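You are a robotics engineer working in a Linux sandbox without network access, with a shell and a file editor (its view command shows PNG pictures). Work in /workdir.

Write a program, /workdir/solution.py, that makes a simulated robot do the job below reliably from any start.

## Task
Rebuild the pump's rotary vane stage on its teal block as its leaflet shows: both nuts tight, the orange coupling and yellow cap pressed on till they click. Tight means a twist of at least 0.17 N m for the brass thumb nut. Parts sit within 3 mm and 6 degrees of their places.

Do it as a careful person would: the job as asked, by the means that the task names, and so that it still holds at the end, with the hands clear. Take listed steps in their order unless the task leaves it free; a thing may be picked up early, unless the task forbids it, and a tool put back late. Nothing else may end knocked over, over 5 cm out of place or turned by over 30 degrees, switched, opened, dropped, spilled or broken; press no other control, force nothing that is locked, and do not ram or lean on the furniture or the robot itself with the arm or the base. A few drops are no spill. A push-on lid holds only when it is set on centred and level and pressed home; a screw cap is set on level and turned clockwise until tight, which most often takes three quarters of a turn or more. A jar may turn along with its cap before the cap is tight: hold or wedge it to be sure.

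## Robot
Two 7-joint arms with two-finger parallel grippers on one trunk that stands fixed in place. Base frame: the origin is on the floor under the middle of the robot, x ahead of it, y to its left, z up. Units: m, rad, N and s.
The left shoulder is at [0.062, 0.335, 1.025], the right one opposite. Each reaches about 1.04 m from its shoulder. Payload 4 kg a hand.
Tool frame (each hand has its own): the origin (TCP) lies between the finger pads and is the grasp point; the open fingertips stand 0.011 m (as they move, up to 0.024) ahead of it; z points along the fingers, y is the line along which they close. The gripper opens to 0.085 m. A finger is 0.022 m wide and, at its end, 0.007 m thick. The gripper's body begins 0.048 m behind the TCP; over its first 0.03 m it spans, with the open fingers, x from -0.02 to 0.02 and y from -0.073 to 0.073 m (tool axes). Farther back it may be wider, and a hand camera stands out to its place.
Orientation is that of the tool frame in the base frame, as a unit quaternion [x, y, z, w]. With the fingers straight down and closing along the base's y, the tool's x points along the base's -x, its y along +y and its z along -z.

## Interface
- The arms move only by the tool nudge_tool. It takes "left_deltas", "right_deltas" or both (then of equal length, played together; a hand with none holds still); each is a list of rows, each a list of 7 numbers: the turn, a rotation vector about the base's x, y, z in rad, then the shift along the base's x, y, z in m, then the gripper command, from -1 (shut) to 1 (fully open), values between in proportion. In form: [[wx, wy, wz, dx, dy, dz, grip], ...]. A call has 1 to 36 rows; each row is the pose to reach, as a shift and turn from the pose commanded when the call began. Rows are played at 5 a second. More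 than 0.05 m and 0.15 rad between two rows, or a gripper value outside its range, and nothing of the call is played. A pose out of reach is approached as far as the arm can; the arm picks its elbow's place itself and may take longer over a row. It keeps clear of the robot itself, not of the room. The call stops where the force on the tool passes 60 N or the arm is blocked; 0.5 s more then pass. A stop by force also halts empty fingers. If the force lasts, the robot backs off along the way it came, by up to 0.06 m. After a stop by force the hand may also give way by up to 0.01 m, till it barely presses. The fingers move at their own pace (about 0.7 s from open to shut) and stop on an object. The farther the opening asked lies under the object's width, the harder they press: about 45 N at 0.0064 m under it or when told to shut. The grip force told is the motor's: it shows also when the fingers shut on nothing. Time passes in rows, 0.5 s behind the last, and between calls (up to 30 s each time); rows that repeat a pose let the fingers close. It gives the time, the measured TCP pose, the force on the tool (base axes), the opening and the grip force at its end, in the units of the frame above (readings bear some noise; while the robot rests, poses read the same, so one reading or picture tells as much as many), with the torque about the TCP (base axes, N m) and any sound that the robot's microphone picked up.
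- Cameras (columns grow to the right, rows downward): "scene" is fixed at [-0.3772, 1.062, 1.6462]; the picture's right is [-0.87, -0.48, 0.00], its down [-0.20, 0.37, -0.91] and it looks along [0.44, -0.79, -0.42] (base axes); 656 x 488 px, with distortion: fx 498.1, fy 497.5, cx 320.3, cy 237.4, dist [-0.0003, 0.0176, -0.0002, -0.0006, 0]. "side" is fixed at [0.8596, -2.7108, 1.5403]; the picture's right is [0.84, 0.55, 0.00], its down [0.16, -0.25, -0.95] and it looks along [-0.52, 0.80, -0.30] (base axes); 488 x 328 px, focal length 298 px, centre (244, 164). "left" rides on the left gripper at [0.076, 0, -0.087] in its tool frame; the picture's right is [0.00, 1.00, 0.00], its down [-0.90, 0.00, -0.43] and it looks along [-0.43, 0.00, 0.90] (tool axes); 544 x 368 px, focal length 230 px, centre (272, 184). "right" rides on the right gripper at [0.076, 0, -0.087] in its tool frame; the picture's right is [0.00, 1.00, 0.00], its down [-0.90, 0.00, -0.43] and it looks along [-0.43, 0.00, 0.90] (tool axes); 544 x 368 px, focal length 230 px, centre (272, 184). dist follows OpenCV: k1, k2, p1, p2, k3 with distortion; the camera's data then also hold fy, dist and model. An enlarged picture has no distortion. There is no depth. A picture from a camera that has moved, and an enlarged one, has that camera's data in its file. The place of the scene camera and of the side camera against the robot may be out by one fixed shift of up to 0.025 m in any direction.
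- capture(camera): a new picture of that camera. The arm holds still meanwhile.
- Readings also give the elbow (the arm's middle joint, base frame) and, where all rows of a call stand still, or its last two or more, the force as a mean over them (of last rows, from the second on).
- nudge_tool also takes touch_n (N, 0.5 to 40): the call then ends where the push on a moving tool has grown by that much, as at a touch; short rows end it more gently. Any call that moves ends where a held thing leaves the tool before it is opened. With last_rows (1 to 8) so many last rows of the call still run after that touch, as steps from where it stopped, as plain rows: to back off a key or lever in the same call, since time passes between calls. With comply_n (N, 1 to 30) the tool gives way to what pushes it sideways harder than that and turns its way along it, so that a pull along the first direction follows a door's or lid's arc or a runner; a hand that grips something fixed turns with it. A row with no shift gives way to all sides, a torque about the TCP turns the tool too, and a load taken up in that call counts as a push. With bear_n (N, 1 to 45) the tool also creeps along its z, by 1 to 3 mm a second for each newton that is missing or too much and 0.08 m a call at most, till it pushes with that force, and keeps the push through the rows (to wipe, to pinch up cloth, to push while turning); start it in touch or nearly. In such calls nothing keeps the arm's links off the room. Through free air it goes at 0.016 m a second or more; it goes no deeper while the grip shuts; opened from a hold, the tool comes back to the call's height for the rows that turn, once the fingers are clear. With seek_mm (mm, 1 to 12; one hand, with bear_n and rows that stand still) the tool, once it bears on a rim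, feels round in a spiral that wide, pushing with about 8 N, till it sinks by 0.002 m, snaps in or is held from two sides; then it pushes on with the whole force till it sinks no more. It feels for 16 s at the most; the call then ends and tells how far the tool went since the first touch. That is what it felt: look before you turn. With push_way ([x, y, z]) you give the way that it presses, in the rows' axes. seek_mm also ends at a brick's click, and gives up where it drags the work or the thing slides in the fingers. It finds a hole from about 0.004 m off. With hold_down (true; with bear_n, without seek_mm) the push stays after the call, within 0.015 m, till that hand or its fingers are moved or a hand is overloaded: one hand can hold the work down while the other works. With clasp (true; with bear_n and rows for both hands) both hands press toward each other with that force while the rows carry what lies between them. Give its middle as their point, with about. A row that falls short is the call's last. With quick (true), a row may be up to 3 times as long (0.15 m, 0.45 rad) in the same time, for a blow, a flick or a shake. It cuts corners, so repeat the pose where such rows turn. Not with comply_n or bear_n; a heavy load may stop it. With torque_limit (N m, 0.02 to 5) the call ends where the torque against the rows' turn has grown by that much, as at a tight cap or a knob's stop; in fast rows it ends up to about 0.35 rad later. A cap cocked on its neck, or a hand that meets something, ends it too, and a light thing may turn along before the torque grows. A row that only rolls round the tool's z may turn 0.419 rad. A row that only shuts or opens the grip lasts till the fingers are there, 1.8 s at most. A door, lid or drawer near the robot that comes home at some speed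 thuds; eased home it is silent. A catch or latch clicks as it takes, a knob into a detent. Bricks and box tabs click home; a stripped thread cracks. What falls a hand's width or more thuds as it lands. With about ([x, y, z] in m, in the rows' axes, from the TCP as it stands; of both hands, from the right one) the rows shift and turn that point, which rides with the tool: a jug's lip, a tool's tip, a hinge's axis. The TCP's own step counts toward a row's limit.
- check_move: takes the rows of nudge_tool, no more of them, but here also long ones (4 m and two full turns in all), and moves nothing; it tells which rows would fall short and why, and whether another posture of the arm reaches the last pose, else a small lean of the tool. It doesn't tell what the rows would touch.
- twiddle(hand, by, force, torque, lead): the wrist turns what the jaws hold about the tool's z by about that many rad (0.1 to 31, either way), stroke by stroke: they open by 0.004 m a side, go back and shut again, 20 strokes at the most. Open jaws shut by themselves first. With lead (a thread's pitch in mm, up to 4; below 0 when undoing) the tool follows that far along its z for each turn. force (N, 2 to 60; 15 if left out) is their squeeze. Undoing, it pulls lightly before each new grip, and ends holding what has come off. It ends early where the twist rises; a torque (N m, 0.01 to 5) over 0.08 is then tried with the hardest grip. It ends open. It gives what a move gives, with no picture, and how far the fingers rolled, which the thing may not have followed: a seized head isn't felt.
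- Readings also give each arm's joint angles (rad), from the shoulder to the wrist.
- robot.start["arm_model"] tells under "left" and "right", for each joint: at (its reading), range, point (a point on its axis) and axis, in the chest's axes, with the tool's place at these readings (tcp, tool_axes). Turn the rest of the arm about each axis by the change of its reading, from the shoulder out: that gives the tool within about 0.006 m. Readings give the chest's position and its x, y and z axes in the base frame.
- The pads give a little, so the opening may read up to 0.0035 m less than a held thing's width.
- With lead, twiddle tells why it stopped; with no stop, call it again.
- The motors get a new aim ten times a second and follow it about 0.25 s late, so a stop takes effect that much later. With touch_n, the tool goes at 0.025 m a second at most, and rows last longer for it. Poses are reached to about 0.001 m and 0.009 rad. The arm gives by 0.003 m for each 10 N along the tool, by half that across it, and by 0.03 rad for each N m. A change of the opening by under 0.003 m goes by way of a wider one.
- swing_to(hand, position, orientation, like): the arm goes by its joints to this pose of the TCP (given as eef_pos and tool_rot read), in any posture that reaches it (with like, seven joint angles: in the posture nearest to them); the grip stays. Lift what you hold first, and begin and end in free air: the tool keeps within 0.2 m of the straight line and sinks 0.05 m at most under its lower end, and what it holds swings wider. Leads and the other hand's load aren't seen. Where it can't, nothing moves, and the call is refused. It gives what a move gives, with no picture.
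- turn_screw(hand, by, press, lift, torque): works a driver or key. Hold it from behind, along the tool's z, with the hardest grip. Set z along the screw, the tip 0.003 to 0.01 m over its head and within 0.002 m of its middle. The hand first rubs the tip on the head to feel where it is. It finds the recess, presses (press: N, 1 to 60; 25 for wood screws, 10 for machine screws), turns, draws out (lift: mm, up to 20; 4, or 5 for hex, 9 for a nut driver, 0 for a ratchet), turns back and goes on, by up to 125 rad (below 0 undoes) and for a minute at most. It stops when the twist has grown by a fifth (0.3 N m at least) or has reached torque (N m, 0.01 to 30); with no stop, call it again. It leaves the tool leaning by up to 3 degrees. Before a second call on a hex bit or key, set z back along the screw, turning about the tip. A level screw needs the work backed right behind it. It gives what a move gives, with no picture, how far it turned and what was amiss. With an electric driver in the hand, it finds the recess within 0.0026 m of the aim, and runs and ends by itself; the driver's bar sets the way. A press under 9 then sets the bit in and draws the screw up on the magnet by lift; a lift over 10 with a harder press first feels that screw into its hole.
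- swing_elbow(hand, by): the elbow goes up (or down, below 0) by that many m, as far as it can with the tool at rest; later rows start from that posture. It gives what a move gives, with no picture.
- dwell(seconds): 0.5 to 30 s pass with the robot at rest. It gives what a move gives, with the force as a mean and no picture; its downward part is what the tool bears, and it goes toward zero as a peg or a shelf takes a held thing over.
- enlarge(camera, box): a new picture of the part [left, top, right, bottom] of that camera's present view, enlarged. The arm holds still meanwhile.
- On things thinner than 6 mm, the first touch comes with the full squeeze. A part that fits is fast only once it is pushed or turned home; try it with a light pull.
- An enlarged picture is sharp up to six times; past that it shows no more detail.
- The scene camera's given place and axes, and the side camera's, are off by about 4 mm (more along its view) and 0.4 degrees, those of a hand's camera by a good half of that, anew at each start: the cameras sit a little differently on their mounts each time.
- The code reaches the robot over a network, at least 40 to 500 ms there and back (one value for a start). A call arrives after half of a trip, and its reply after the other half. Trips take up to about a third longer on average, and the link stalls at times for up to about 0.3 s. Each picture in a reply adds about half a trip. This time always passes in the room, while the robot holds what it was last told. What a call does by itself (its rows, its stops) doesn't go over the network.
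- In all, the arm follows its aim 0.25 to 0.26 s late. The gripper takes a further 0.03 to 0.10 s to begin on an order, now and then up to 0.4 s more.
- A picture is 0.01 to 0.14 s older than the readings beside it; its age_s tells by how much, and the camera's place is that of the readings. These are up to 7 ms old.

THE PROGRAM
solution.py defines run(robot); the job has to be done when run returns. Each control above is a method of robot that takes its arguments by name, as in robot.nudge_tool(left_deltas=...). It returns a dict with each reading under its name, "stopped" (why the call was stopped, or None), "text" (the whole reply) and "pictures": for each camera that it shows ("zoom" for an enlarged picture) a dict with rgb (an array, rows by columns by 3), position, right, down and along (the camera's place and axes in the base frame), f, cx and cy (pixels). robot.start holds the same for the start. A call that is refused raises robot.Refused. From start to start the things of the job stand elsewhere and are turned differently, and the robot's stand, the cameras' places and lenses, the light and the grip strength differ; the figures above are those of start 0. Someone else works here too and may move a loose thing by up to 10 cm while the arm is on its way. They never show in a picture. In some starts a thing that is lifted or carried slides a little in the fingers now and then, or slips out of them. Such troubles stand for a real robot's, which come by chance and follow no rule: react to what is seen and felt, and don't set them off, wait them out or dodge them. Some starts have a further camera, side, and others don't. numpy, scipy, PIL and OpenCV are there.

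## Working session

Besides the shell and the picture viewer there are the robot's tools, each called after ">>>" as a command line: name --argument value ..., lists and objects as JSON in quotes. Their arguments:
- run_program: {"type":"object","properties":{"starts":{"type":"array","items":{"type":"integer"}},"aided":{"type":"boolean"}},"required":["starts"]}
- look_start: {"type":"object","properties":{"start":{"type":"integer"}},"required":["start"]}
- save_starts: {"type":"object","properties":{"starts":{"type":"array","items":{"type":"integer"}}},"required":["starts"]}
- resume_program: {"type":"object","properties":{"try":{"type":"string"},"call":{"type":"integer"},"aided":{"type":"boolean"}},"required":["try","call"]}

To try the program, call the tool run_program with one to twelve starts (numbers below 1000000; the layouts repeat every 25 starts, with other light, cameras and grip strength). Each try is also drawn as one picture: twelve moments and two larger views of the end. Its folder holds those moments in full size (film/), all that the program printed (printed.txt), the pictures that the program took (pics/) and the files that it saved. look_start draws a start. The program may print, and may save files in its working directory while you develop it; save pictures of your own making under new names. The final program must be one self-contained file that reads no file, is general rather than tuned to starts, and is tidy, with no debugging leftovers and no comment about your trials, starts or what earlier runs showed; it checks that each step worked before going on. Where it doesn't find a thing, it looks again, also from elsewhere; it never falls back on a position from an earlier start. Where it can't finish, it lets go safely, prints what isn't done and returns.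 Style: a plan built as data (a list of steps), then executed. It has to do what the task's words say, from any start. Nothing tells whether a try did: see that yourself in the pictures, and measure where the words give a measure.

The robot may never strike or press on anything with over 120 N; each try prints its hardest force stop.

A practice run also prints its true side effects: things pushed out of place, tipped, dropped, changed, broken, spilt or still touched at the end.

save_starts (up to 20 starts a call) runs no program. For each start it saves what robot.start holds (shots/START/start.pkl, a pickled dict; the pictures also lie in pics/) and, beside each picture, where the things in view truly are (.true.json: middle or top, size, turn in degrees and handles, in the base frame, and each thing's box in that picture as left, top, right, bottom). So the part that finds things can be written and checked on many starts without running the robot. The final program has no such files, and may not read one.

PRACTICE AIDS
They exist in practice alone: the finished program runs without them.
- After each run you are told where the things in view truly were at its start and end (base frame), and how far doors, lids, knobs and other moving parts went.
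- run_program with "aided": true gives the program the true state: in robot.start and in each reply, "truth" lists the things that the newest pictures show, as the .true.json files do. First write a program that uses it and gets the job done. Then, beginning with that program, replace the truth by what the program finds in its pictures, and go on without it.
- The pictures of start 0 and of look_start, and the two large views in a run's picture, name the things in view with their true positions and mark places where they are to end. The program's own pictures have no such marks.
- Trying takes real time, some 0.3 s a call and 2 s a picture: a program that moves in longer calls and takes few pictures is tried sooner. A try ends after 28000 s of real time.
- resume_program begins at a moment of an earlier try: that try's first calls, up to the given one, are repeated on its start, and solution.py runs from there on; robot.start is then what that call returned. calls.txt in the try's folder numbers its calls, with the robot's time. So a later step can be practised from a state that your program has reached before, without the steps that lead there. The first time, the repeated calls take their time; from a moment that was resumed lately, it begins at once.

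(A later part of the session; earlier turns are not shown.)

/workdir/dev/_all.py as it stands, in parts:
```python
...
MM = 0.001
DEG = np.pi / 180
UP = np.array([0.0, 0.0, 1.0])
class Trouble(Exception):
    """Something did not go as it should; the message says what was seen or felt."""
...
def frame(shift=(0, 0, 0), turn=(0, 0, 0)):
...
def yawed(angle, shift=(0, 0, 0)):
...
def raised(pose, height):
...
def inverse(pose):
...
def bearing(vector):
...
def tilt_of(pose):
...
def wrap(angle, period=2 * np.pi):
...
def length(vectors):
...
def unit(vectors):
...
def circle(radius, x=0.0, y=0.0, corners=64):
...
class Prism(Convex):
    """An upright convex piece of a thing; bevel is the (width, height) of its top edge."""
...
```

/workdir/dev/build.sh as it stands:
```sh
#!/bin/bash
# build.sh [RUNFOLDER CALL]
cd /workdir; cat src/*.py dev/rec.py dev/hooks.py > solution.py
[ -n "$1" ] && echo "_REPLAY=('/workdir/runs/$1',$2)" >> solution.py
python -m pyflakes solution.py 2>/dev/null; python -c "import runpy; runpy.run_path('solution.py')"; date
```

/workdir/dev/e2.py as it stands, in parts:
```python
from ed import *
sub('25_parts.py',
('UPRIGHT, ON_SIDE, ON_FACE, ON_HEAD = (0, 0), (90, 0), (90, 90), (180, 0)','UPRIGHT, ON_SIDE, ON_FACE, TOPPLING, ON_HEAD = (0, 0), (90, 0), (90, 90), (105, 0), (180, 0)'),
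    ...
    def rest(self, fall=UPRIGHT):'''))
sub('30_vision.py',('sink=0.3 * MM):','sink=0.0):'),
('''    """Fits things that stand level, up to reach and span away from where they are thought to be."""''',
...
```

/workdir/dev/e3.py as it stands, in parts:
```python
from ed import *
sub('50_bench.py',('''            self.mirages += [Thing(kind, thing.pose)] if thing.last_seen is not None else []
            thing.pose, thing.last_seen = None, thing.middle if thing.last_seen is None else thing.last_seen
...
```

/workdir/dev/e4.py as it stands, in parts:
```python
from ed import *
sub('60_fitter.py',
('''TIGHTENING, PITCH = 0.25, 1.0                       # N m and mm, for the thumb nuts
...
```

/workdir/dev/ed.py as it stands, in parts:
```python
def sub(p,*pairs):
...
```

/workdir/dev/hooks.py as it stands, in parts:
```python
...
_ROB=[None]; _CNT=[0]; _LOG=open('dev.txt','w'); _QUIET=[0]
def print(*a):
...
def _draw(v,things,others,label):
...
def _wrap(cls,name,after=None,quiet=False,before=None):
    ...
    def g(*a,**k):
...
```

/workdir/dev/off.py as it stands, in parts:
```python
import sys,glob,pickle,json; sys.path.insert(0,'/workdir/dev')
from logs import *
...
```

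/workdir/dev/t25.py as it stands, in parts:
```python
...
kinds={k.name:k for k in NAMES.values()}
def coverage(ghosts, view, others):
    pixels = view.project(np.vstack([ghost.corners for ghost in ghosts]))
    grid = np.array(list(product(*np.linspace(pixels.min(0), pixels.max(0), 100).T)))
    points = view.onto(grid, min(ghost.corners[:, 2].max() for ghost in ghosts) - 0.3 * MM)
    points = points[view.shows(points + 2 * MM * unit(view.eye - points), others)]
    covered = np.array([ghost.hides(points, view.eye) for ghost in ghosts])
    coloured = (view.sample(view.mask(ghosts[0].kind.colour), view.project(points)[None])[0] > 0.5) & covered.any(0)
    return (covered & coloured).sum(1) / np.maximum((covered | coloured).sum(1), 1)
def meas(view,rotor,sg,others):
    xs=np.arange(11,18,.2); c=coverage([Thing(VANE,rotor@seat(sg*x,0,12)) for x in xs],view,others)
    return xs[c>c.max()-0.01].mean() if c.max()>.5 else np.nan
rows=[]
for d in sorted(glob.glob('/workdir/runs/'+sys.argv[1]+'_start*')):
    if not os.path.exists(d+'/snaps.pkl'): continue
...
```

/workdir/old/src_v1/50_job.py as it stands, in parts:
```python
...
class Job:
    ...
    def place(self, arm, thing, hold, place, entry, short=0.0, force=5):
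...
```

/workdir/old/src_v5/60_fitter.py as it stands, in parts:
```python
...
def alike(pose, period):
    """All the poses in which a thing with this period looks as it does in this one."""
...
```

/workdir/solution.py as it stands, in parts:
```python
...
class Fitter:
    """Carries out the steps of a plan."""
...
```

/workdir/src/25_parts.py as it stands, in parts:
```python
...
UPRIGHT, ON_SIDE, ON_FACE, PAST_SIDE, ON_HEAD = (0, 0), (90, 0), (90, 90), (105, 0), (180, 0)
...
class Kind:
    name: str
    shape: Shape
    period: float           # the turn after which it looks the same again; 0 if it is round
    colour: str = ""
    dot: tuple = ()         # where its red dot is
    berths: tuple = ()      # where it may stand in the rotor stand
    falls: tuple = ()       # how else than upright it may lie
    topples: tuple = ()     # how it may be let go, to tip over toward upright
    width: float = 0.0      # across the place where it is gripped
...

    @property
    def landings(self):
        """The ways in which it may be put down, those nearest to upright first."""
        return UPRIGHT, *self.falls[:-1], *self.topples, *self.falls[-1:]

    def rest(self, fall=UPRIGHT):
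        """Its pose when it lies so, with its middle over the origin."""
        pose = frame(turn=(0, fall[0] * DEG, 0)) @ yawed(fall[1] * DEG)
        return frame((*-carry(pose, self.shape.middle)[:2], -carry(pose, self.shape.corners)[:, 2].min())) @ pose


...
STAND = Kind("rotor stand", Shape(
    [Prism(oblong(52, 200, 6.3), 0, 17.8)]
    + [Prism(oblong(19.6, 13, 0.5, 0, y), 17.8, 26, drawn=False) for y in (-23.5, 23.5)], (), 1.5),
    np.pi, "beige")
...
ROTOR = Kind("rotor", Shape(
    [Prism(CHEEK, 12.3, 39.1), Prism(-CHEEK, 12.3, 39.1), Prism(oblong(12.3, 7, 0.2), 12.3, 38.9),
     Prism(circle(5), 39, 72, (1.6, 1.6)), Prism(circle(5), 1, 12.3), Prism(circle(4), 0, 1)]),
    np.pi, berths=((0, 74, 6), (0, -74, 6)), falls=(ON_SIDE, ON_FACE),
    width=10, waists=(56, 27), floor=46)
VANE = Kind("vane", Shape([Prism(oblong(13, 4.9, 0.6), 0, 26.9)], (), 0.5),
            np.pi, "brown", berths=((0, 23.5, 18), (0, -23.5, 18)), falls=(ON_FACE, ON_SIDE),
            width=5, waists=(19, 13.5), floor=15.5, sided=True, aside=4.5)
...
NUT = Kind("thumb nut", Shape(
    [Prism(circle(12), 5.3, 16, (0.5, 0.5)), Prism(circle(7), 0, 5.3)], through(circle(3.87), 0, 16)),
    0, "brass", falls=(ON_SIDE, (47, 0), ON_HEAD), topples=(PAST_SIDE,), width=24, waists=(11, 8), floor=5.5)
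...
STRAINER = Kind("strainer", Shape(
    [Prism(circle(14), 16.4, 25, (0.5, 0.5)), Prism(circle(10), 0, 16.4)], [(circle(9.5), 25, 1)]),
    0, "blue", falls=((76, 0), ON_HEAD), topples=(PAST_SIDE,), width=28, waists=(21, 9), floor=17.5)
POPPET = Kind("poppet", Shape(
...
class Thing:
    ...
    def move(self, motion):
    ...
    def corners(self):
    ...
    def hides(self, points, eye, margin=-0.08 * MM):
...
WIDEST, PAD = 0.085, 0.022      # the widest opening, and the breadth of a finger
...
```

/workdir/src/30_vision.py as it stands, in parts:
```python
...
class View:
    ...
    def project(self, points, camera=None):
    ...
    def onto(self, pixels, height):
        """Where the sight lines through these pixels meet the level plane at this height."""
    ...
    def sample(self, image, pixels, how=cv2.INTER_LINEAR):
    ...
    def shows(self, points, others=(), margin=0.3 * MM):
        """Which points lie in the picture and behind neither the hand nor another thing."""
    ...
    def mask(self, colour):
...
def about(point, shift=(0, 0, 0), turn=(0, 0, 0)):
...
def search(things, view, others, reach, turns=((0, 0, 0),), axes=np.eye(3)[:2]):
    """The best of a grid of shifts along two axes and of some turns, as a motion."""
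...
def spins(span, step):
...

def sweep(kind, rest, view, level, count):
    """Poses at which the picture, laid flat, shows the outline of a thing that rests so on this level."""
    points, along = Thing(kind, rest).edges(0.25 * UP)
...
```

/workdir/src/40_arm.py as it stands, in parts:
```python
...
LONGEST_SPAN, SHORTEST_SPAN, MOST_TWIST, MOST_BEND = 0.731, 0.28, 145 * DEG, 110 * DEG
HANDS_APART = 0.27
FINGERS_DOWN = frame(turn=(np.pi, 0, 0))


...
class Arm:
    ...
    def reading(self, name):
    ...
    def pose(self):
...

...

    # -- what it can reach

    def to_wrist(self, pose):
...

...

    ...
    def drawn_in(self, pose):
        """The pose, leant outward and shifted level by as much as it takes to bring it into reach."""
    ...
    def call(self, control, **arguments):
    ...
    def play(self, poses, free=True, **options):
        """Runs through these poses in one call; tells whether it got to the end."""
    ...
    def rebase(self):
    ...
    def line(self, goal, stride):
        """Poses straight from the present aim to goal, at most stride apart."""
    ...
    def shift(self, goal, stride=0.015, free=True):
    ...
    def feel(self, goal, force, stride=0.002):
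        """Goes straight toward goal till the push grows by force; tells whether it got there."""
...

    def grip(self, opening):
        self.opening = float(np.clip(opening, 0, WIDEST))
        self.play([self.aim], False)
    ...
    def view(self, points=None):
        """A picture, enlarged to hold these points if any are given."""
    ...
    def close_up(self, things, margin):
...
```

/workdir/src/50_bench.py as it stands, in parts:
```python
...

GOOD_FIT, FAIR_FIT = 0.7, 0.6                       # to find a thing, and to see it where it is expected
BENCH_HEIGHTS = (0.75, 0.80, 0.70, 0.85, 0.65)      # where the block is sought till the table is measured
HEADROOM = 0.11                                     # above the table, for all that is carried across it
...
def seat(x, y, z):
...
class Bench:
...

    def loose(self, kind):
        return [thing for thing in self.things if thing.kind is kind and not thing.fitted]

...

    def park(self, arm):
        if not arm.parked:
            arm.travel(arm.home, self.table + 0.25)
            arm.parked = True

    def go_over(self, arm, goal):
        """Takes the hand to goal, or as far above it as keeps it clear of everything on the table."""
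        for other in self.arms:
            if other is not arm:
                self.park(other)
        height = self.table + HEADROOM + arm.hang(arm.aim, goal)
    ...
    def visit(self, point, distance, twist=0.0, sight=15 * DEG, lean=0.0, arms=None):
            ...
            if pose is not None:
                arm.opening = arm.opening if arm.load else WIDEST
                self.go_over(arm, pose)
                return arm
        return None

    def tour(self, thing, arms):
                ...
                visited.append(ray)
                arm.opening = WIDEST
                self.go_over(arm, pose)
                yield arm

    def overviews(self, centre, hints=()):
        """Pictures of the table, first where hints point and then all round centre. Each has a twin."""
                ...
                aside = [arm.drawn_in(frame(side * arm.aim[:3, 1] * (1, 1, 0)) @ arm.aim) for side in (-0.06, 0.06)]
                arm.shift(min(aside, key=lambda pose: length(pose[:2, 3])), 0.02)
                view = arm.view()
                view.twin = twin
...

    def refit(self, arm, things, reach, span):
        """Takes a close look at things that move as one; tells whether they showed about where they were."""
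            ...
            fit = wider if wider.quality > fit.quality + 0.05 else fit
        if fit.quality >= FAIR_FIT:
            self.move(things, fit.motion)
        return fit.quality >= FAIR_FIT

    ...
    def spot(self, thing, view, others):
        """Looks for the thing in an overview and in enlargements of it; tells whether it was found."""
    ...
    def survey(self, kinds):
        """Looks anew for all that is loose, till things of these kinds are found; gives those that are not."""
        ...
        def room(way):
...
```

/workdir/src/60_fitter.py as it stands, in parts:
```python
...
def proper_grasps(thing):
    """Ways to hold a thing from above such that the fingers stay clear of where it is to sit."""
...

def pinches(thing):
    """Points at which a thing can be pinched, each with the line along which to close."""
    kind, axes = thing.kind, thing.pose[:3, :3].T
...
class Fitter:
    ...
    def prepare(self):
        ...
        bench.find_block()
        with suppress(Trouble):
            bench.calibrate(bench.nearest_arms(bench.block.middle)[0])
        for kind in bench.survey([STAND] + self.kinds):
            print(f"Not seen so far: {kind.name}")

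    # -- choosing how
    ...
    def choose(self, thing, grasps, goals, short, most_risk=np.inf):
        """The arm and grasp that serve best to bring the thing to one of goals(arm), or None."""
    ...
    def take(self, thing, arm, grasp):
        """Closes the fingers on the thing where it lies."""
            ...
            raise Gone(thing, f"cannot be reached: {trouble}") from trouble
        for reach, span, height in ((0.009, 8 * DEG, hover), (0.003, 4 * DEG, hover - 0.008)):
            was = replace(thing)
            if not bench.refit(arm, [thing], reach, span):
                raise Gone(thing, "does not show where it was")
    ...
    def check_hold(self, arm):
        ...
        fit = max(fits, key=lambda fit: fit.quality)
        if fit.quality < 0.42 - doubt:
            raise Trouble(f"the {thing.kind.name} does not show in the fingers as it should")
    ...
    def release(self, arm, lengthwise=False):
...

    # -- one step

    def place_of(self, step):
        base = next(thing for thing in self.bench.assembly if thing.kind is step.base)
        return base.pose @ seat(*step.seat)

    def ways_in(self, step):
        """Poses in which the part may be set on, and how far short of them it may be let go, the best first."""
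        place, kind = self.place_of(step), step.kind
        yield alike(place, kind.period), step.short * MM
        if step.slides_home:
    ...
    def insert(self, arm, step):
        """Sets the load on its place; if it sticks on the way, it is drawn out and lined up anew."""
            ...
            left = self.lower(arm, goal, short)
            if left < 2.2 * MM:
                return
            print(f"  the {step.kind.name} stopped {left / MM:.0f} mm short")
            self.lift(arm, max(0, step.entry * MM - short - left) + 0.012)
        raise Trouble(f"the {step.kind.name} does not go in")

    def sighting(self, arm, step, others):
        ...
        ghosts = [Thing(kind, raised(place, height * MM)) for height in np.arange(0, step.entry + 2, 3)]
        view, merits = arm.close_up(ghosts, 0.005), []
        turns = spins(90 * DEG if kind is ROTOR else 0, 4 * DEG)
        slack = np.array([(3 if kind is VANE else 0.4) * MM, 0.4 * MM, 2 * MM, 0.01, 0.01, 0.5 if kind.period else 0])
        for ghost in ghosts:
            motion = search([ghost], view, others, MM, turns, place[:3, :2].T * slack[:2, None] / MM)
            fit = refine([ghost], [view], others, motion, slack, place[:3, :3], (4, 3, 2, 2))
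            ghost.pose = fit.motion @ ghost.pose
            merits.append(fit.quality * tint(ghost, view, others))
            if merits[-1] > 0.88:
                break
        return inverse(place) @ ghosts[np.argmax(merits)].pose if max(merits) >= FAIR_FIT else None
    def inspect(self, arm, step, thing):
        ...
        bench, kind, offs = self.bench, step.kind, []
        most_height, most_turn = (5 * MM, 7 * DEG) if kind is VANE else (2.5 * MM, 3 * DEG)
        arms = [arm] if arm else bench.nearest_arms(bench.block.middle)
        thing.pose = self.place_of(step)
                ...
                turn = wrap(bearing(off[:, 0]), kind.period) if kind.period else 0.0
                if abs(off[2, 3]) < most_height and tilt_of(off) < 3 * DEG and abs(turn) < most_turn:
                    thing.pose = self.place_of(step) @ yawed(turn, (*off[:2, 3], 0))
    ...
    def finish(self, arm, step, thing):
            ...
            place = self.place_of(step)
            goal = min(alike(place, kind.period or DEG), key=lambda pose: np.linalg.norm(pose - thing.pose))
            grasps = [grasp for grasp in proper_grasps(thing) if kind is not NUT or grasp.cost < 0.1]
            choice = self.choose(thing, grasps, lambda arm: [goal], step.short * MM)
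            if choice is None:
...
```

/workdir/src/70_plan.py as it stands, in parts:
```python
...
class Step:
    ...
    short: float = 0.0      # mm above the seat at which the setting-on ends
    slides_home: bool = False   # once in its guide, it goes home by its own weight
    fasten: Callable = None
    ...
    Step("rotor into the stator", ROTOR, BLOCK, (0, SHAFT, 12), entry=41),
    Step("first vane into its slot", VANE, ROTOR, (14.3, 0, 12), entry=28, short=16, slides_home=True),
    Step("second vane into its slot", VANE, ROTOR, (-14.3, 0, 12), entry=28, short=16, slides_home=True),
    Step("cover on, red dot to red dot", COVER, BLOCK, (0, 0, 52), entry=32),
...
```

```bash
cd /workdir; cp -r src old/src_v7; cat > /tmp/e1.py <<'EOF'
import sys; sys.path.insert(0,'/workdir/dev')
from ed import *
sub('40_arm.py',
('''HANDS_APART = 0.27
''','''HANDS_APART = 0.27
EASY_POSTURE = (-0.61, 0.08, 0.0, 1.75, 0.0, 1.31, 0.0)     # the elbow up, and every joint far from its ends
'''),
('''    # -- what it can reach
''','''    @property
    def contorted(self):
        """The hand is empty and the shoulder or wrist is bent the other way round, which leaves a joint little room."""
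        joints = self.reading("joint angles")
        return not self.load and (min(joints[1], joints[5]) < -15 * DEG or abs(joints[2]) > 130 * DEG)

    # -- what it can reach
'''),
('''    def grip(self, opening):
''','''    def unwind(self):
        """Goes home by the joints, into the easy posture."""
        rise = (self.home - self.aim)[2, 3]
        if rise > 0.06:
            self.shift(self.drawn_in(raised(self.aim, rise)), 0.03)
        self.call("swing_to", hand=self.side, position=self.home[:3, 3].tolist(),
                  orientation=Rotation.from_matrix(self.home[:3, :3]).as_quat().tolist(), like=list(EASY_POSTURE))
        self.rebase()
        self.parked = not self.reply["stopped"]

    def grip(self, opening):
'''))
sub('50_bench.py',
('''    def park(self, arm):
''','''    def park(self, arm):
        if arm.contorted:
            with suppress(Trouble):
                arm.unwind()
'''),
('''            if other is not arm:
                self.park(other)''','''            if other is not arm or arm.contorted:
                self.park(other)'''),
('''                arm.opening = arm.opening if arm.load else WIDEST
                self.go_over(arm, pose)
                return arm
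''','''                arm.opening = arm.opening if arm.load else WIDEST
                with suppress(Blocked):
                    self.go_over(arm, pose)
                    return arm
'''),
('''                arm.opening = WIDEST
                self.go_over(arm, pose)
                yield arm
''','''                arm.opening = WIDEST
                with suppress(Blocked):
                    self.go_over(arm, pose)
                    yield arm
'''),
('''                arm.shift(min(aside, key=lambda pose: length(pose[:2, 3])), 0.02)
''','''                with suppress(Blocked):
                    arm.shift(min(aside, key=lambda pose: length(pose[:2, 3])), 0.02)
'''),
('''    def loose(self, kind):
''','''    def fitted(self, kind):
        return next(thing for thing in self.assembly if thing.kind is kind)

    def loose(self, kind):
'''),
('''    def refit(self, arm, things, reach, span):''','''    def refit(self, arm, things, reach, span, enough=FAIR_FIT):'''),
('''        if fit.quality >= FAIR_FIT:
            self.move(things, fit.motion)
        return fit.quality >= FAIR_FIT''','''        if fit.quality >= enough:
            self.move(things, fit.motion)
        return fit.quality >= enough'''),
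('''GOOD_FIT, FAIR_FIT = 0.7, 0.6                       # to find a thing, and to see it where it is expected
''','''GOOD_FIT, FAIR_FIT, WEAK_FIT = 0.7, 0.6, 0.42       # to find a thing, to see it where it is expected, to keep track of it
'''))
sub('25_parts.py',
('''    [Prism(circle(14), 16.4, 25, (0.5, 0.5)), Prism(circle(10), 0, 16.4)], [(circle(9.5), 25, 1)]),
    0, "blue", falls=((76, 0), ON_HEAD)''','''    [Prism(circle(14), 16.4, 25, (0.5, 0.5)), Prism(circle(9.8), 1.5, 16.4), Prism(circle(8.3), 0, 1.5)],
    [(circle(9.5), 25, 1)]),
    0, "blue", falls=((73, 0), ON_HEAD)'''))
sub('30_vision.py',
('''def sweep(kind, rest, view, level, count):
''','''def coverage(ghosts, view, others):
    """For each pose that a thing may have, from 0 to 1: how well its outline and its colour's patch coincide."""
    pixels = view.project(np.vstack([ghost.corners for ghost in ghosts]))
    grid = np.array(list(product(*np.linspace(pixels.min(0), pixels.max(0), 80).T)))
    points = view.onto(grid, min(ghost.corners[:, 2].max() for ghost in ghosts) - 0.3 * MM)
    shown = view.shows(points + 2 * MM * unit(view.eye - points), others)
    covered = np.array([ghost.hides(points, view.eye) for ghost in ghosts]) & shown
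    coloured = (view.sample(view.mask(ghosts[0].kind.colour), grid[None])[0] > 0.5) & covered.any(0)
    return (covered & coloured).sum(1) / np.maximum((covered | coloured).sum(1), 1)


def sweep(kind, rest, view, level, count):
'''))
sub('60_fitter.py',
('''        for reach, span, height in ((0.009, 8 * DEG, hover), (0.003, 4 * DEG, hover - 0.008)):
            was = replace(thing)
            if not bench.refit(arm, [thing], reach, span):''',
'''        for reach, span, enough, height in ((0.009, 8, FAIR_FIT, hover), (0.003, 4, WEAK_FIT, hover - 0.008)):
            was = replace(thing)
            if not bench.refit(arm, [thing], reach, span * DEG, WEAK_FIT if thing.lying else enough):'''),
('''        if fit.quality < 0.42 - doubt:''','''        if fit.quality < WEAK_FIT - doubt:'''),
('''        for kind in bench.survey([STAND] + self.kinds):
            print(f"Not seen so far: {kind.name}")
''','''        with suppress(Trouble):
            for kind in bench.survey([STAND] + self.kinds):
                print(f"Not seen so far: {kind.name}")
'''),
('''def pinches(thing):
''','''def plumb_grasps(thing):
    """The proper grasps along the thing's axis, with which it can be turned on the spot."""
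    return [grasp for grasp in proper_grasps(thing) if grasp.cost < 0.1]


def pinches(thing):
'''),
('''    # -- one step

    def place_of(self, step):
        base = next(thing for thing in self.bench.assembly if thing.kind is step.base)
        return base.pose @ seat(*step.seat)
''','''    def wipe_in(self, vane):
        """Turns the rotor to the narrow side of the bore and back, so that the wall pushes the vane inward."""
        rotor = self.bench.fitted(ROTOR)
        rest = rotor.pose
        turn = wrap(bearing(self.bench.block.pose[:, 1]) - bearing(vane.middle - rest[:3, 3]))
        choice = self.choose(rotor, plumb_grasps(rotor), lambda arm: [rest @ yawed(turn)], 0.0)
        if choice is None:
            raise Trouble("no hand gets at the shaft")
        arm = choice[0]
        try:
            self.take(rotor, *choice)
            start, axis = arm.aim, rotor.pose[:3, 3]
        finally:
            arm.load, rotor.pose, rotor.last_seen = None, rest, None
        for angle in (turn, 0.0):
            arm.play(arm.line(about(axis, turn=angle * UP) @ start, MM), False, torque_limit=0.2)
        self.release(arm)

    # -- one step

    def place_of(self, step):
        return self.bench.fitted(step.base).pose @ seat(*step.seat)
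'''),
('''        place, kind = self.place_of(step), step.kind
        yield alike''','''        place, kind = self.place_of(step) @ seat(step.offset, 0, 0), step.kind
        yield alike'''),
('''            if left < 2.2 * MM:
                return
''','''            if left < 2.2 * MM:
                if step.offset:
                    arm.feel(frame(-step.offset * MM * self.place_of(step)[:3, 0]) @ arm.aim, 3, 0.5 * MM)
                return
'''),
('''        view, merits = arm.close_up(ghosts, 0.005), []
        turns = spins(90 * DEG if kind is ROTOR else 0, 4 * DEG)
        slack = np.array([(3 if kind is VANE else 0.4) * MM, 0.4 * MM, 2 * MM, 0.01, 0.01, 0.5 if kind.period else 0])
        for ghost in ghosts:
            motion = search([ghost], view, others, MM, turns, place[:3, :2].T * slack[:2, None] / MM)
''','''        view, merits = arm.close_up(ghosts, 0.005), []
        if kind is VANE:
            ghosts = [Thing(kind, ghost.pose @ seat(x, 0, 0)) for ghost in ghosts for x in np.linspace(-4, 4, 21)]
            merits = coverage(ghosts, view, others)
            return inverse(place) @ ghosts[merits.argmax()].pose if merits.max() >= WEAK_FIT else None
        turns = spins(90 * DEG if kind is ROTOR else 0, 4 * DEG)
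        slack = np.array([0.4 * MM, 0.4 * MM, 2 * MM, 0.01, 0.01, 0.5 if kind.period else 0])
        for ghost in ghosts:
            motion = search([ghost], view, others, MM, turns, 0.4 * place[:3, :2].T)
'''),
('''        most_height, most_turn = (5 * MM, 7 * DEG) if kind is VANE else (2.5 * MM, 3 * DEG)
''','''        limits = np.array([2.6, 2.6, 5 if kind is VANE else 2.5]) * MM
'''),
('''                if abs(off[2, 3]) < most_height and tilt_of(off) < 3 * DEG and abs(turn) < most_turn:''',
'''                if (abs(off[:3, 3]) < limits).all() and max(tilt_of(off), abs(turn)) < 3 * DEG:'''),
('''            goal = min(alike(place, kind.period or DEG), key=lambda pose: np.linalg.norm(pose - thing.pose))
            grasps = [grasp for grasp in proper_grasps(thing) if kind is not NUT or grasp.cost < 0.1]
''','''            if kind is VANE and (thing.pose - place)[2, 3] < 5 * MM:
                self.wipe_in(thing)
                arm = None
                continue
            goal = min(alike(place, kind.period or DEG), key=lambda pose: np.linalg.norm(pose - thing.pose))
            grasps = plumb_grasps(thing) if kind is NUT else list(proper_grasps(thing))
'''))
sub('70_plan.py',
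('''    slides_home: bool''','''    offset: float = 0.0     # mm along x by which it keeps off the seat till it is in its guide
    slides_home: bool'''),
('''(14.3, 0, 12), entry=28, short=16, slides_home''','''(13.2, 0, 12), entry=28, short=16, offset=1.3, slides_home'''),
('''(-14.3, 0, 12), entry=28, short=16, slides_home''','''(-13.2, 0, 12), entry=28, short=16, offset=-1.3, slides_home'''))
EOF
python /tmp/e1.py && cat dev/hooks.py dev/rec.py dev/s.sh
```

```text
# ---- development hooks
_wrapped=0
import os as _os, builtins as _bi, traceback as _tb
np.set_printoptions(precision=2, suppress=True, linewidth=200)
_ROB=[None]; _CNT=[0]; _LOG=open('dev.txt','w'); _QUIET=[0]
def print(*a):
    r=_ROB[0]; _bi.print(f"[{r.n} t{r.t:.0f}]",*a,file=_LOG,flush=True)
def _draw(v,things,others,label):
    im=np.clip(v.rgb,0,255).astype(np.uint8).copy()
    for u in v.edges(things,others)[1]: cv2.circle(im,tuple(int(c) for c in np.round(u)),0,(0,255,0),-1)
    cv2.putText(im,f'c{_ROB[0].n} {label}',(5,20),0,0.6,(255,0,255),2)
    cv2.imwrite(f'fit_{_ROB[0].n:03d}.jpg',im[:,:,::-1],[cv2.IMWRITE_JPEG_QUALITY,88])
_refine=refine; _BEST=[-1,0]
def refine(things, views, others, motion, *a, **k):
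    fit=_refine(things, views, others, motion, *a, **k)
    m=moved(things,fit.motion); n=_ROB[0].n
    if _BEST[0]!=n or fit.quality>_BEST[1]:
        _BEST[:]=n,fit.quality; _draw(views[-1],m,others,f'{things[0].kind.name} {fit.quality:.2f}')
    if not _QUIET[0]: print('      fit',things[0].kind.name,(m[0].middle-things[0].middle)/MM,turn_between(np.eye(4),fit.motion)/DEG,f'q={fit.quality:.2f} z={m[0].pose[2,3]/MM:.1f}')
    return fit
def _wrap(cls,name,after=None,quiet=False,before=None):
    if not hasattr(cls,name): return
    f=getattr(cls,name)
    def g(*a,**k):
        b=before(*a,**k) if before else None
        _QUIET[0]+=quiet
        try: r=f(*a,**k)
        finally: _QUIET[0]-=quiet
        if after: after(r,b,*a,**k)
        return r
    setattr(cls,name,g)
def _p(T): return 'None' if T is None else f"{T[:3,3]/MM} yaw {bearing(T[:,0])/DEG:.1f} tilt {tilt_of(T)/DEG:.1f}"
_wrap(Bench,'judge',lambda r,b,s,t,p,v,*a,**k: v.f>v.arm.lens['f']*1.01 and print('    judge',t.kind.name,f'{r[0]:.2f}',_p(r[1])),True)
_wrap(Bench,'calibrate',lambda r,b,s,arm: b or print('  CAL',arm.side,(inverse(CAMERA)@arm.mount)[:3,3]/MM,turn_between(np.eye(4),inverse(CAMERA)@arm.mount)/MM,_p(s.block.pose)),before=lambda s,arm: arm.calibrated)
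_wrap(Fitter,'choose',lambda r,b,s,t,*a,**k: print('  CHOOSE',t.kind.name,r and (r[0].side,f"twist {r[0].twist(t.pose@r[1].tool)/DEG:.0f} lean {180-tilt_of(t.pose@r[1].tool)/DEG:.0f}"),f'{_tm.process_time()-b:.1f}s'),before=lambda *a,**k:_tm.process_time())
_wrap(Fitter,'take',lambda r,b,s,t,arm,g: print('  TAKEN',t.kind.name,arm.width,_p(g.tool@arm.hold)))
_wrap(Fitter,'check_hold',lambda r,b,s,arm: edge_on(arm) or print('    HOLD',r,(arm.hold-b)[:3,3]/MM,turn_between(b,arm.hold)/DEG,f'q={_BEST[1]:.2f}',arm.width),True,lambda s,arm: arm.hold)
_wrap(Arm,'feel',lambda r,b,arm,goal,f,*a,**k: print('      feel',f,r,(arm.pose-goal)[:3,3]/MM,arm.force))
_wrap(Arm,'call',lambda r,b,arm,c,**k: (r.get('heard') or c=='twiddle' or 'bear_n' in k) and print('    CALL',c,k.get('bear_n',''),[l[:150] for l in r['text'].split('\n') if not l.startswith(('left','right','chest','t:'))],arm.pose[:3,3]/MM,arm.force))
_wrap(Fitter,'set_down',lambda r,b,s,arm: print('  SETDOWN',b.kind.name,_p(b.pose)),before=lambda s,arm: arm.load)
_wrap(Bench,'examine',lambda r,b,s,t: print('  EXAMINE',t.kind.name,_p(t.pose)),True)
_wrap(Fitter,'sighting',lambda r,b,s,arm,st,t: print('  INSPECT',st.kind.name,_p(r),f'q={_BEST[1]:.2f}'),True)
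import sys as _sys
_B=[]; _SN=open('snaps.pkl','wb'); _CL=[None]
_wrap(Bench,'__init__',lambda r,b,s,*a: _B.append(s))
def _snap(r,b,arm,*a):
    fr=_sys._getframe(); names=[]
    while fr: names.append(fr.f_code.co_name); fr=fr.f_back
    b=_B[0]
    _pk.dump((_ROB[0].n,dict(side=arm.side,width=arm.width,mount=arm.mount,table=b.table,hold=arm.hold,load=b.things.index(arm.load) if arm.load else None,
      things=[(t.kind.name,t.pose,t.fitted,t.last_seen) for t in b.things],clutter=None if b.clutter is _CL[0] else b.clutter,ground=list(b.ground),why=[x for x in names if x not in('g','_snap','close_up')][0])),_SN); _SN.flush(); _CL[0]=b.clutter
_wrap(Arm,'view',_snap)
# recovery drill: the test itself opens the fingers on the way
_DROP=0; _DONE=set(); _RNG=[]
_play=Arm.play
def _dplay(arm,poses,free=True,**k):
    if _DROP and arm.load and len(poses)>8 and not k and _sys._getframe(2).f_code.co_name=='travel' and arm.load not in _DONE:
        if not _RNG: _RNG.append(np.random.default_rng(int(arm.lens['rgb'].sum())+_SEED))
        _DONE.add(arm.load)
        if _RNG[0].random()<_DROP:
            n=int(_RNG[0].integers(2,len(poses)+1)); g=2*(arm.width+0.012)/WIDEST-1; load,arm.load=arm.load,None
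            rows=[[*map(float,(*turn_between(arm.aim,p),*(p-arm.aim)[:3,3],g if i>=n-2 else -1))] for i,p in enumerate(poses[:n+1])]
            arm.call('nudge_tool',**{arm.side+'_deltas':rows}); arm.rebase(); load.pose=arm.pose@arm.hold
            raise Gone(load,f'DRILL dropped in row {n} of {len(poses)} at {load.middle/MM}')
    return _play(arm,poses,free,**k)
Arm.play=_dplay; _SEED=0
_wrap(Fitter,'drag_clear',lambda r,b,s,t: print('  DRAG',t.kind.name,_p(t.pose),s.bench.way_out(t)/MM))
_FORCEDRAG=0; _DRAGGED=set(); _nm=Fitter.next_move
def _next(s,st,t):
    if _FORCEDRAG and tilt_of(t.pose)>0.5 and t not in _DRAGGED: _DRAGGED.add(t); return None
    return _nm(s,st,t)
Fitter.next_move=_next
_prep,_perf=Fitter.prepare,Fitter.perform
def _prepare(s):
    if _RESUME:
        b=s.bench; S=[]; f=open('/workdir/runs/'+_RESUME[0]+'/snaps.pkl','rb')
        with suppress(Exception):
            while True: S.append(_pk.load(f))
        b.block.pose=S[-1][1]['things'][0][1]; b.table=b.block.pose[2,3]; b.ground=S[-1][1]['ground']
        for st in PLAN[:_RESUME[1]]:
            t=b.loose(st.kind)[0]; t.pose=s.place_of(st); t.fitted=True
        s.kinds=s.kinds[_RESUME[1]:]; b.loose(s.kinds[0])[0].last_seen=b.block.middle
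    _prep(s)
Fitter.prepare=_prepare
Fitter.perform=lambda s,st: _perf(s,st) if not _RESUME or any(st is x for x in PLAN[_RESUME[1]:_RESUME[2]]) else None
_run=run
_Fl=Fitter.let_go
def _lg(s):
    if _sys.exc_info()[1] and not isinstance(_sys.exc_info()[1],Trouble): print(_tb.format_exc())
    _Fl(s)
Fitter.let_go=_lg
def run(robot):
    _ROB[0]=robot=Rec(robot)
    try: _run(robot)
    except Exception: print(_tb.format_exc()); raise
    finally: print('END cpu',_tm.process_time())

import pickle as _pk, time as _tm
_REPLAY=None; _RESUME=None
class Rec:
    """development recorder; with _REPLAY=(folder, call) it first replays that try's replies"""
    def __init__(s, robot):
        s._r=robot; s.start=robot.start; s.Refused=robot.Refused; s.n=0; s.t=0; s._f=open('log.pkl','wb'); s.old=[]
        if _REPLAY:
            f=open(_REPLAY[0]+'/log.pkl','rb')
            for k in range(_REPLAY[1]+1): s.old.append(_pk.load(f))
            s.start=s._get()
        if _RESUME:
            s.old=[_pk.load(open('/workdir/runs/'+_RESUME[0]+'/log.pkl','rb'))]; s.start=s._get()|{k:v for k,v in robot.dwell(seconds=0.5).items() if k!='pictures'}
        s._put('start',{},s.start)
    def _get(s,name='start'):
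        e=s.old.pop(0); assert e[1]==name,(e[0],e[1],name); r=e[3]
        for v in r.get('pictures',{}).values(): v['rgb']=cv2.imdecode(v['png'],1)[:,:,::-1].copy()
        return r
    def _put(s,name,kw,r):
        q=dict(r); q['pictures']={k:{**{a:b for a,b in v.items() if a!='rgb'},'png':v['png'] if 'png' in v else cv2.imencode('.png',np.asarray(v['rgb'],np.uint8)[:,:,::-1])[1]} for k,v in r.get('pictures',{}).items()}
        _pk.dump((s.n,name,kw,q),s._f); s._f.flush()
    def __getattr__(s,name):
        def call(**kw):
            r=s._get(name) if s.old else getattr(s._r,name)(**kw)
            s.n+=1; s._put(name,kw,r); s.t=r.get('t',s.t); return r
        return call
#!/bin/bash
# summary of a run number
for d in $(ls -d /workdir/runs/$1_* | sort -t t -k3 -n); do echo "== $(basename $d) done $(grep -c Done: $d/dev.txt) snaps $(grep -c 'snap' $d/dev.txt) tight $(grep -c 'torque asked' $d/dev.txt) twiddles $(grep -c 'twiddle' $d/dev.txt) seeks $(grep -c 'nudge_tool 10 ' $d/dev.txt) $(tail -1 $d/dev.txt | cut -c1-25)"; grep -v "  fit \|judge\|feel\|HOLD True\|CHOOSE\|TAKEN\|CAL \|CALL\|INSPECT\|Done:\|END" $d/dev.txt | sed 's/  */ /g; s/\[ /[/g; s/ \]/]/g'| cut -c1-150; done
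```

```bash
cd /workdir; python - <<'EOF'
s=open('dev/hooks.py').read()
s=s.replace("_prep,_perf=Fitter.prepare","""_FORCEWIPE=0; _WIPED=set(); _ins=Fitter.inspect
def _inspect(s,arm,st,t):
    r=_ins(s,arm,st,t)
    if r and _FORCEWIPE and st.kind is VANE and t not in _WIPED and abs((inverse(s.bench.fitted(ROTOR).pose)@t.pose)[0,3])>_FORCEWIPE*MM: _WIPED.add(t); return False
    return r
Fitter.inspect=_inspect
_wrap(Fitter,'wipe_in',lambda r,b,s,t: print('  WIPED'))
_wrap(Arm,'unwind',lambda r,b,arm: print('  UNWIND',arm.side,b,arm.reading('joint angles'),arm.reply['stopped']),before=lambda arm: arm.reading('joint angles'))
_cov=coverage
def coverage(g,v,o):
    c=_cov(g,v,o); _BEST[:]=_ROB[0].n,c.max(); _draw(v,[g[c.argmax()]],o,f'cover {c.max():.2f}'); return c
_prep,_perf=Fitter.prepare""")
open('dev/hooks.py','w').write(s)
EOF
dev/build.sh; echo "_FORCEWIPE=13.8" >> solution.py
```

```text
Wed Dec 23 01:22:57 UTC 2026
```

>>> run_program --starts '[77,1000,1008,1016,1018,1025,1033,80]'

```text
start 77: the program ran to its end; ended at 898 s after 329 calls; force stops 0; side effects: none; picture: runs/037_start77/film.png
truly, at the start (base frame, m): pump block middle [0.559, 0.157, 0.775], turned -50.0 degrees; pump stator middle [0.451, 0.061, 0.754], turned -118.0 degrees; slotted rotor middle [0.8, 0.101, 0.782], turned -55.0 degrees; stator cover middle [0.506, -0.067, 0.75], turned -155.0 degrees; inlet strainer middle [0.529, 0.316, 0.752], turned -32.0 degrees; exhaust poppet middle [0.679, 0.016, 0.757], turned -55.0 degrees; brass thumb nut middle [0.322, 0.077, 0.748], turned 67.0 degrees; brass thumb nut middle [0.542, 0.034, 0.748], turned -36.0 degrees; drive coupling middle [0.661, 0.216, 0.75], turned 61.0 degrees; exhaust cap middle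 [0.406, -0.041, 0.755], turned -158.0 degrees; funnel cup middle [0.767, -0.131, 0.774], turned -45.0 degrees; funnel lid middle [0.732, -0.244, 0.753], turned -45.0 degrees; rotor stand middle [0.74, 0.058, 0.753], turned -55.0 degrees; rubber bung middle [0.81, -0.216, 0.751], turned -45.0 degrees; side-arm flask middle [0.88, -0.114, 0.792], turned 105.0 degrees; rotary vane stage leaflet middle [0.806, 0.323, 0.873], turned -48.0 degrees
truly, at the end (base frame, m): pump block middle [0.559, 0.157, 0.775], turned -50.0 degrees; pump stator middle [0.56, 0.156, 0.778], turned -50.0 degrees; slotted rotor middle [0.562, 0.158, 0.788], turned -51.0 degrees; pump vane middle [0.571, 0.147, 0.777], turned 124.0 degrees; pump vane middle [0.552, 0.17, 0.777], turned -56.0 degrees; stator cover middle [0.56, 0.157, 0.802], turned -50.0 degrees; exhaust poppet middle [0.617, 0.087, 0.776], turned -66.0 degrees; brass thumb nut middle [0.529, 0.194, 0.808], turned 66.0 degrees; brass thumb nut middle [0.59, 0.12, 0.808], turned -100.0 degrees; drive coupling middle [0.562, 0.158, 0.824], turned 70.0 degrees; exhaust cap middle [0.617, 0.087, 0.779], turned -165.0 degrees; door lever middle [0.538, 0.837, 1.021], turned to -0.0 degrees (shut 0.0, open 40.0)
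truly, parts that move: door lever turns from 0 (shut) to 40 (open) degrees: -0 at the start, -0 to -0 on the way, -0 at the end

start 1000: the program ran to its end; ended at 1102 s after 396 calls; force stops 0; side effects: none; picture: runs/037_start1000/film.png
truly, at the start (base frame, m): pump block middle [0.709, 0.118, 0.775], turned -139.0 degrees; pump stator middle [0.578, 0.249, 0.754], turned 57.0 degrees; slotted rotor middle [0.792, 0.043, 0.782], turned -39.0 degrees; pump vane middle [0.73, -0.034, 0.771], turned -39.0 degrees; pump vane middle [0.76, 0.003, 0.771], turned -39.0 degrees; stator cover middle [0.416, 0.201, 0.75], turned -74.0 degrees; inlet strainer middle [0.456, 0.323, 0.752], turned 111.0 degrees; exhaust poppet middle [0.699, -0.072, 0.757], turned -39.0 degrees; brass thumb nut middle [0.757, 0.298, 0.748], turned 121.0 degrees; brass thumb nut middle [0.67, 0.315, 0.748], turned 58.0 degrees; drive coupling middle [0.586, -0.052, 0.75], turned 88.0 degrees; exhaust cap middle [0.521, 0.07, 0.755], turned -154.0 degrees
truly, at the end (base frame, m): pump block middle [0.709, 0.118, 0.775], turned -139.0 degrees; pump stator middle [0.71, 0.118, 0.778], turned 41.0 degrees; slotted rotor middle [0.712, 0.116, 0.788], turned 45.0 degrees; stator cover middle [0.71, 0.118, 0.802], turned -139.0 degrees; inlet strainer middle [0.778, 0.178, 0.76], turned 47.0 degrees; exhaust poppet middle [0.642, 0.059, 0.776], turned -2.0 degrees; brass thumb nut middle [0.673, 0.086, 0.808], turned 104.0 degrees; brass thumb nut middle [0.745, 0.15, 0.808], turned 102.0 degrees; drive coupling middle [0.711, 0.116, 0.823], turned 55.0 degrees; exhaust cap middle [0.642, 0.058, 0.779], turned -131.0 degrees

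start 1008: the program ran to its end; ended at 785 s after 350 calls; force stops 0; side effects: none; picture: runs/037_start1008/film.png
truly, at the start (base frame, m): pump block middle [0.599, 0.22, 0.775], turned -31.0 degrees; pump stator middle [0.508, 0.404, 0.754], turned -128.0 degrees; slotted rotor middle [0.732, 0.085, 0.782], turned -52.0 degrees; pump vane middle [0.654, 0.024, 0.771], turned -52.0 degrees; pump vane middle [0.691, 0.053, 0.771], turned -52.0 degrees; stator cover middle [0.342, 0.215, 0.75], turned -109.0 degrees; inlet strainer middle [0.567, 0.099, 0.752], turned 17.0 degrees; exhaust poppet middle [0.615, -0.005, 0.757], turned -52.0 degrees; brass thumb nut middle [0.465, 0.199, 0.748], turned -135.0 degrees; brass thumb nut middle [0.375, 0.082, 0.748], turned 177.0 degrees; drive coupling middle [0.813, 0.036, 0.75], turned 148.0 degrees; exhaust cap middle [0.436, 0.057, 0.755], turned -154.0 degrees; rotor stand middle [0.673, 0.04, 0.753], turned -52.0 degrees; funnel lid middle [0.732, -0.173, 0.753], turned -45.0 degrees; funnel cup middle [0.767, -0.06, 0.774], turned -45.0 degrees
truly, at the end (base frame, m): pump block middle [0.599, 0.22, 0.775], turned -31.0 degrees; pump stator middle [0.599, 0.22, 0.778], turned 149.0 degrees; slotted rotor middle [0.6, 0.223, 0.788], turned -31.0 degrees; stator cover middle [0.599, 0.221, 0.802], turned -31.0 degrees; inlet strainer middle [0.521, 0.267, 0.76], turned 30.0 degrees; exhaust poppet middle [0.676, 0.173, 0.776], turned -31.0 degrees; brass thumb nut middle [0.64, 0.195, 0.808], turned -135.0 degrees; brass thumb nut middle [0.558, 0.245, 0.808], turned 73.0 degrees; drive coupling middle [0.6, 0.223, 0.824], turned 146.0 degrees; exhaust cap middle [0.676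, 0.174, 0.779], turned -141.0 degrees; door lever middle [0.538, 0.907, 1.021], turned to -0.0 degrees (shut 0.0, open 40.0)
truly, parts that move: door lever turns from 0 (shut) to 40 (open) degrees: -0 at the start, -0 to -0 on the way, -0 at the end

start 1016: the program ran to its end; ended at 895 s after 378 calls; force stops 0; side effects: none; picture: runs/037_start1016/film.png
truly, at the start (base frame, m): pump block middle [0.508, 0.212, 0.775], turned 145.0 degrees; pump stator middle [0.613, 0.287, 0.754], turned 133.0 degrees; slotted rotor middle [0.766, 0.061, 0.782], turned -53.0 degrees; pump vane middle [0.687, 0.001, 0.771], turned -53.0 degrees; pump vane middle [0.725, 0.029, 0.771], turned -53.0 degrees; stator cover middle [0.348, 0.148, 0.75], turned -54.0 degrees; inlet strainer middle [0.523, -0.032, 0.752], turned 137.0 degrees; exhaust poppet middle [0.648, -0.028, 0.757], turned -53.0 degrees; brass thumb nut middle [0.491, 0.05, 0.748], turned 22.0 degrees; brass thumb nut middle [0.332, 0.289, 0.748], turned -28.0 degrees; drive coupling middle [0.435, 0.027, 0.75], turned -55.0 degrees; exhaust cap middle [0.705, 0.209, 0.755], turned -88.0 degrees; rotary vane stage leaflet middle [0.772, 0.425, 0.873], turned -43.0 degrees
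truly, at the end (base frame, m): pump block middle [0.508, 0.212, 0.775], turned 145.0 degrees; pump stator middle [0.507, 0.212, 0.778], turned 145.0 degrees; stator cover middle [0.508, 0.211, 0.802], turned 145.0 degrees; brass thumb nut middle [0.469, 0.239, 0.808], turned 18.0 degrees; brass thumb nut middle [0.547, 0.184, 0.808], turned 20.0 degrees; drive coupling middle [0.507, 0.21, 0.823], turned -91.0 degrees; exhaust cap middle [0.434, 0.264, 0.779], turned -123.0 degrees; door lever middle [0.538, 0.907, 1.021], turned to -0.0 degrees (shut 0.0, open 40.0)
truly, parts that move: door lever turns from 0 (shut) to 40 (open) degrees: -0 at the start, -0 to -0 on the way, -0 at the end

start 1018: the program ran to its end; ended at 816 s after 350 calls; force stops 0; side effects: none; picture: runs/037_start1018/film.png
truly, at the start (base frame, m): pump block middle [0.627, 0.162, 0.775], turned -141.0 degrees; pump stator middle [0.513, 0.262, 0.754], turned 154.0 degrees; slotted rotor middle [0.752, 0.134, 0.782], turned -47.0 degrees; pump vane middle [0.68, 0.067, 0.771], turned -47.0 degrees; pump vane middle [0.714, 0.099, 0.771], turned -47.0 degrees; stator cover middle [0.36, 0.178, 0.75], turned -53.0 degrees; inlet strainer middle [0.545, -0.031, 0.752], turned 28.0 degrees; exhaust poppet middle [0.644, 0.034, 0.757], turned -47.0 degrees; brass thumb nut middle [0.434, 0.055, 0.748], turned 162.0 degrees; brass thumb nut middle [0.567, 0.324, 0.748], turned -171.0 degrees; drive coupling middle [0.83, 0.056, 0.75], turned 136.0 degrees; exhaust cap middle [0.68, -0.101, 0.755], turned -104.0 degrees; rotary vane stage leaflet middle [0.75, 0.416, 0.873], turned -43.0 degrees; rotor stand middle [0.698, 0.084, 0.753], turned -47.0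 degrees
truly, at the end (base frame, m): pump block middle [0.627, 0.162, 0.775], turned -141.0 degrees; pump stator middle [0.627, 0.161, 0.778], turned -141.0 degrees; slotted rotor middle [0.629, 0.16, 0.788], turned 40.0 degrees; pump vane middle [0.641, 0.17, 0.777], turned 36.0 degrees; pump vane middle [0.616, 0.149, 0.777], turned 35.0 degrees; stator cover middle [0.628, 0.161, 0.802], turned -141.0 degrees; inlet strainer middle [0.698, 0.218, 0.76], turned 66.0 degrees; exhaust poppet middle [0.558, 0.106, 0.776], turned -51.0 degrees; brass thumb nut middle [0.665, 0.192, 0.808], turned -167.0 degrees; brass thumb nut middle [0.59, 0.132, 0.808], turned 141.0 degrees; drive coupling middle [0.629, 0.16, 0.823], turned 129.0 degrees; exhaust cap middle [0.557, 0.105, 0.779], turned -155.0 degrees; door lever middle [0.538, 0.907, 1.021], turned to -0.0 degrees (shut 0.0, open 40.0)
truly, parts that move: door lever turns from 0 (shut) to 40 (open) degrees: -0 at the start, -0 to -0 on the way, -0 at the end

start 1025: the program ran to its end; ended at 1093 s after 489 calls; force stops 0; side effects: none; picture: runs/037_start1025/film.png
truly, at the start (base frame, m): pump block middle [0.709, 0.118, 0.775], turned -139.0 degrees; pump stator middle [0.578, 0.249, 0.754], turned 57.0 degrees; slotted rotor middle [0.792, 0.043, 0.782], turned -39.0 degrees; pump vane middle [0.73, -0.034, 0.771], turned -39.0 degrees; pump vane middle [0.76, 0.003, 0.771], turned -39.0 degrees; stator cover middle [0.416, 0.201, 0.75], turned -74.0 degrees; inlet strainer middle [0.456, 0.323, 0.752], turned 111.0 degrees; exhaust poppet middle [0.699, -0.072, 0.757], turned -39.0 degrees; brass thumb nut middle [0.757, 0.298, 0.748], turned 121.0 degrees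; brass thumb nut middle [0.67, 0.315, 0.748], turned 58.0 degrees; drive coupling middle [0.586, -0.052, 0.75], turned 88.0 degrees; exhaust cap middle [0.521, 0.07, 0.755], turned -154.0 degrees; rotor stand middle [0.746, -0.014, 0.753], turned -39.0 degrees; funnel lid middle [0.803, -0.173, 0.753], turned -45.0 degrees; funnel cup middle [0.838, -0.06, 0.774], turned -45.0 degrees; rubber bung middle [0.88, -0.145, 0.751], turned -45.0 degrees
truly, at the end (base frame, m):

start 1033: the program ran to its end; ended at 1002 s after 393 calls; force stops 0; side effects: none; picture: runs/037_start1033/film.png
truly, at the start (base frame, m): pump block middle [0.599, 0.22, 0.775], turned -31.0 degrees; pump stator middle [0.508, 0.404, 0.754], turned -128.0 degrees; slotted rotor middle [0.732, 0.085, 0.782], turned -52.0 degrees; pump vane middle [0.654, 0.024, 0.771], turned -52.0 degrees; pump vane middle [0.691, 0.053, 0.771], turned -52.0 degrees; stator cover middle [0.342, 0.215, 0.75], turned -109.0 degrees; inlet strainer middle [0.567, 0.099, 0.752], turned 17.0 degrees; exhaust poppet middle [0.615, -0.005, 0.757], turned -52.0 degrees; brass thumb nut middle [0.465, 0.199, 0.748], turned -135.0 degrees; brass thumb nut middle [0.375, 0.082, 0.748], turned 177.0 degrees; drive coupling middle [0.813, 0.036, 0.75], turned 148.0 degrees; exhaust cap middle [0.436, 0.057, 0.755], turned -154.0 degrees; rotor stand middle [0.673, 0.04, 0.753], turned -52.0 degrees; funnel lid middle [0.732, -0.173, 0.753], turned -45.0 degrees; funnel cup middle [0.767, -0.06, 0.774], turned -45.0 degrees
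truly, at the end (base frame, m): pump block middle [0.599, 0.22, 0.775], turned -31.0 degrees; pump stator middle [0.599, 0.221, 0.778], turned 149.0 degrees; slotted rotor middle [0.6, 0.223, 0.788], turned -32.0 degrees; stator cover middle [0.599, 0.221, 0.802], turned -31.0 degrees; inlet strainer middle [0.522, 0.266, 0.76], turned 45.0 degrees; brass thumb nut middle [0.64, 0.195, 0.808], turned -178.0 degrees; brass thumb nut middle [0.558, 0.245, 0.808], turned 103.0 degrees; drive coupling middle [0.6, 0.223, 0.823], turned 147.0 degrees; exhaust cap middle [0.676, 0.174, 0.779], turned -162.0 degrees

start 80: the program ran to its end; ended at 873 s after 371 calls; force stops 0; side effects: none; picture: runs/037_start80/film.png
truly, at the start (base frame, m): pump block middle [0.539, -0.284, 0.775], turned -63.0 degrees; pump stator middle [0.516, -0.046, 0.754], turned -35.0 degrees; slotted rotor middle [0.613, -0.506, 0.782], turned -104.0 degrees; pump vane middle [0.516, -0.483, 0.771], turned -104.0 degrees; pump vane middle [0.562, -0.494, 0.771], turned -104.0 degrees; stator cover middle [0.333, -0.405, 0.75], turned -19.0 degrees; inlet strainer middle [0.338, -0.251, 0.752], turned -41.0 degrees; exhaust poppet middle [0.469, -0.471, 0.757], turned -104.0 degrees; brass thumb nut middle [0.423, -0.124, 0.748], turned 95.0 degrees; brass thumb nut middle [0.405, -0.05, 0.748], turned -110.0 degrees; drive coupling middle [0.279, -0.212, 0.75], turned -64.0 degrees; exhaust cap middle [0.407, -0.25, 0.755], turned 143.0 degrees; funnel cup middle [0.45, -0.585, 0.774], turned -90.0 degrees; rubber bung middle [0.42, -0.675, 0.751], turned -90.0 degrees; side-arm flask middle [0.541, -0.653, 0.792], turned 60.0 degrees; funnel lid middle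 [0.345, -0.64, 0.753], turned -90.0 degrees
truly, at the end (base frame, m): pump block middle [0.539, -0.284, 0.775], turned -63.0 degrees; pump stator middle [0.539, -0.283, 0.778], turned 117.0 degrees; slotted rotor middle [0.541, -0.283, 0.788], turned 118.0 degrees; pump vane middle [0.547, -0.294, 0.777], turned -63.0 degrees; pump vane middle [0.535, -0.271, 0.777], turned -63.0 degrees; stator cover middle [0.539, -0.284, 0.802], turned -63.0 degrees; inlet strainer middle [0.499, -0.204, 0.76], turned -30.0 degrees; exhaust poppet middle [0.58, -0.365, 0.776], turned -109.0 degrees; brass thumb nut middle [0.561, -0.327, 0.808], turned 9.0 degrees; brass thumb nut middle [0.517, -0.241, 0.808], turned 125.0 degrees; drive coupling middle [0.541, -0.283, 0.823], turned -4.0 degrees; exhaust cap middle [0.58, -0.364, 0.779], turned 66.0 degrees; funnel cup middle [0.45, -0.585, 0.774], turned -90.0 degrees; funnel lid middle [0.345, -0.64, 0.753], turned -90.0 degrees; rubber bung middle [0.42, -0.675, 0.751], turned -90.0 degrees; rotor stand middle [0.54, -0.489, 0.753], turned -104.0 degrees
```

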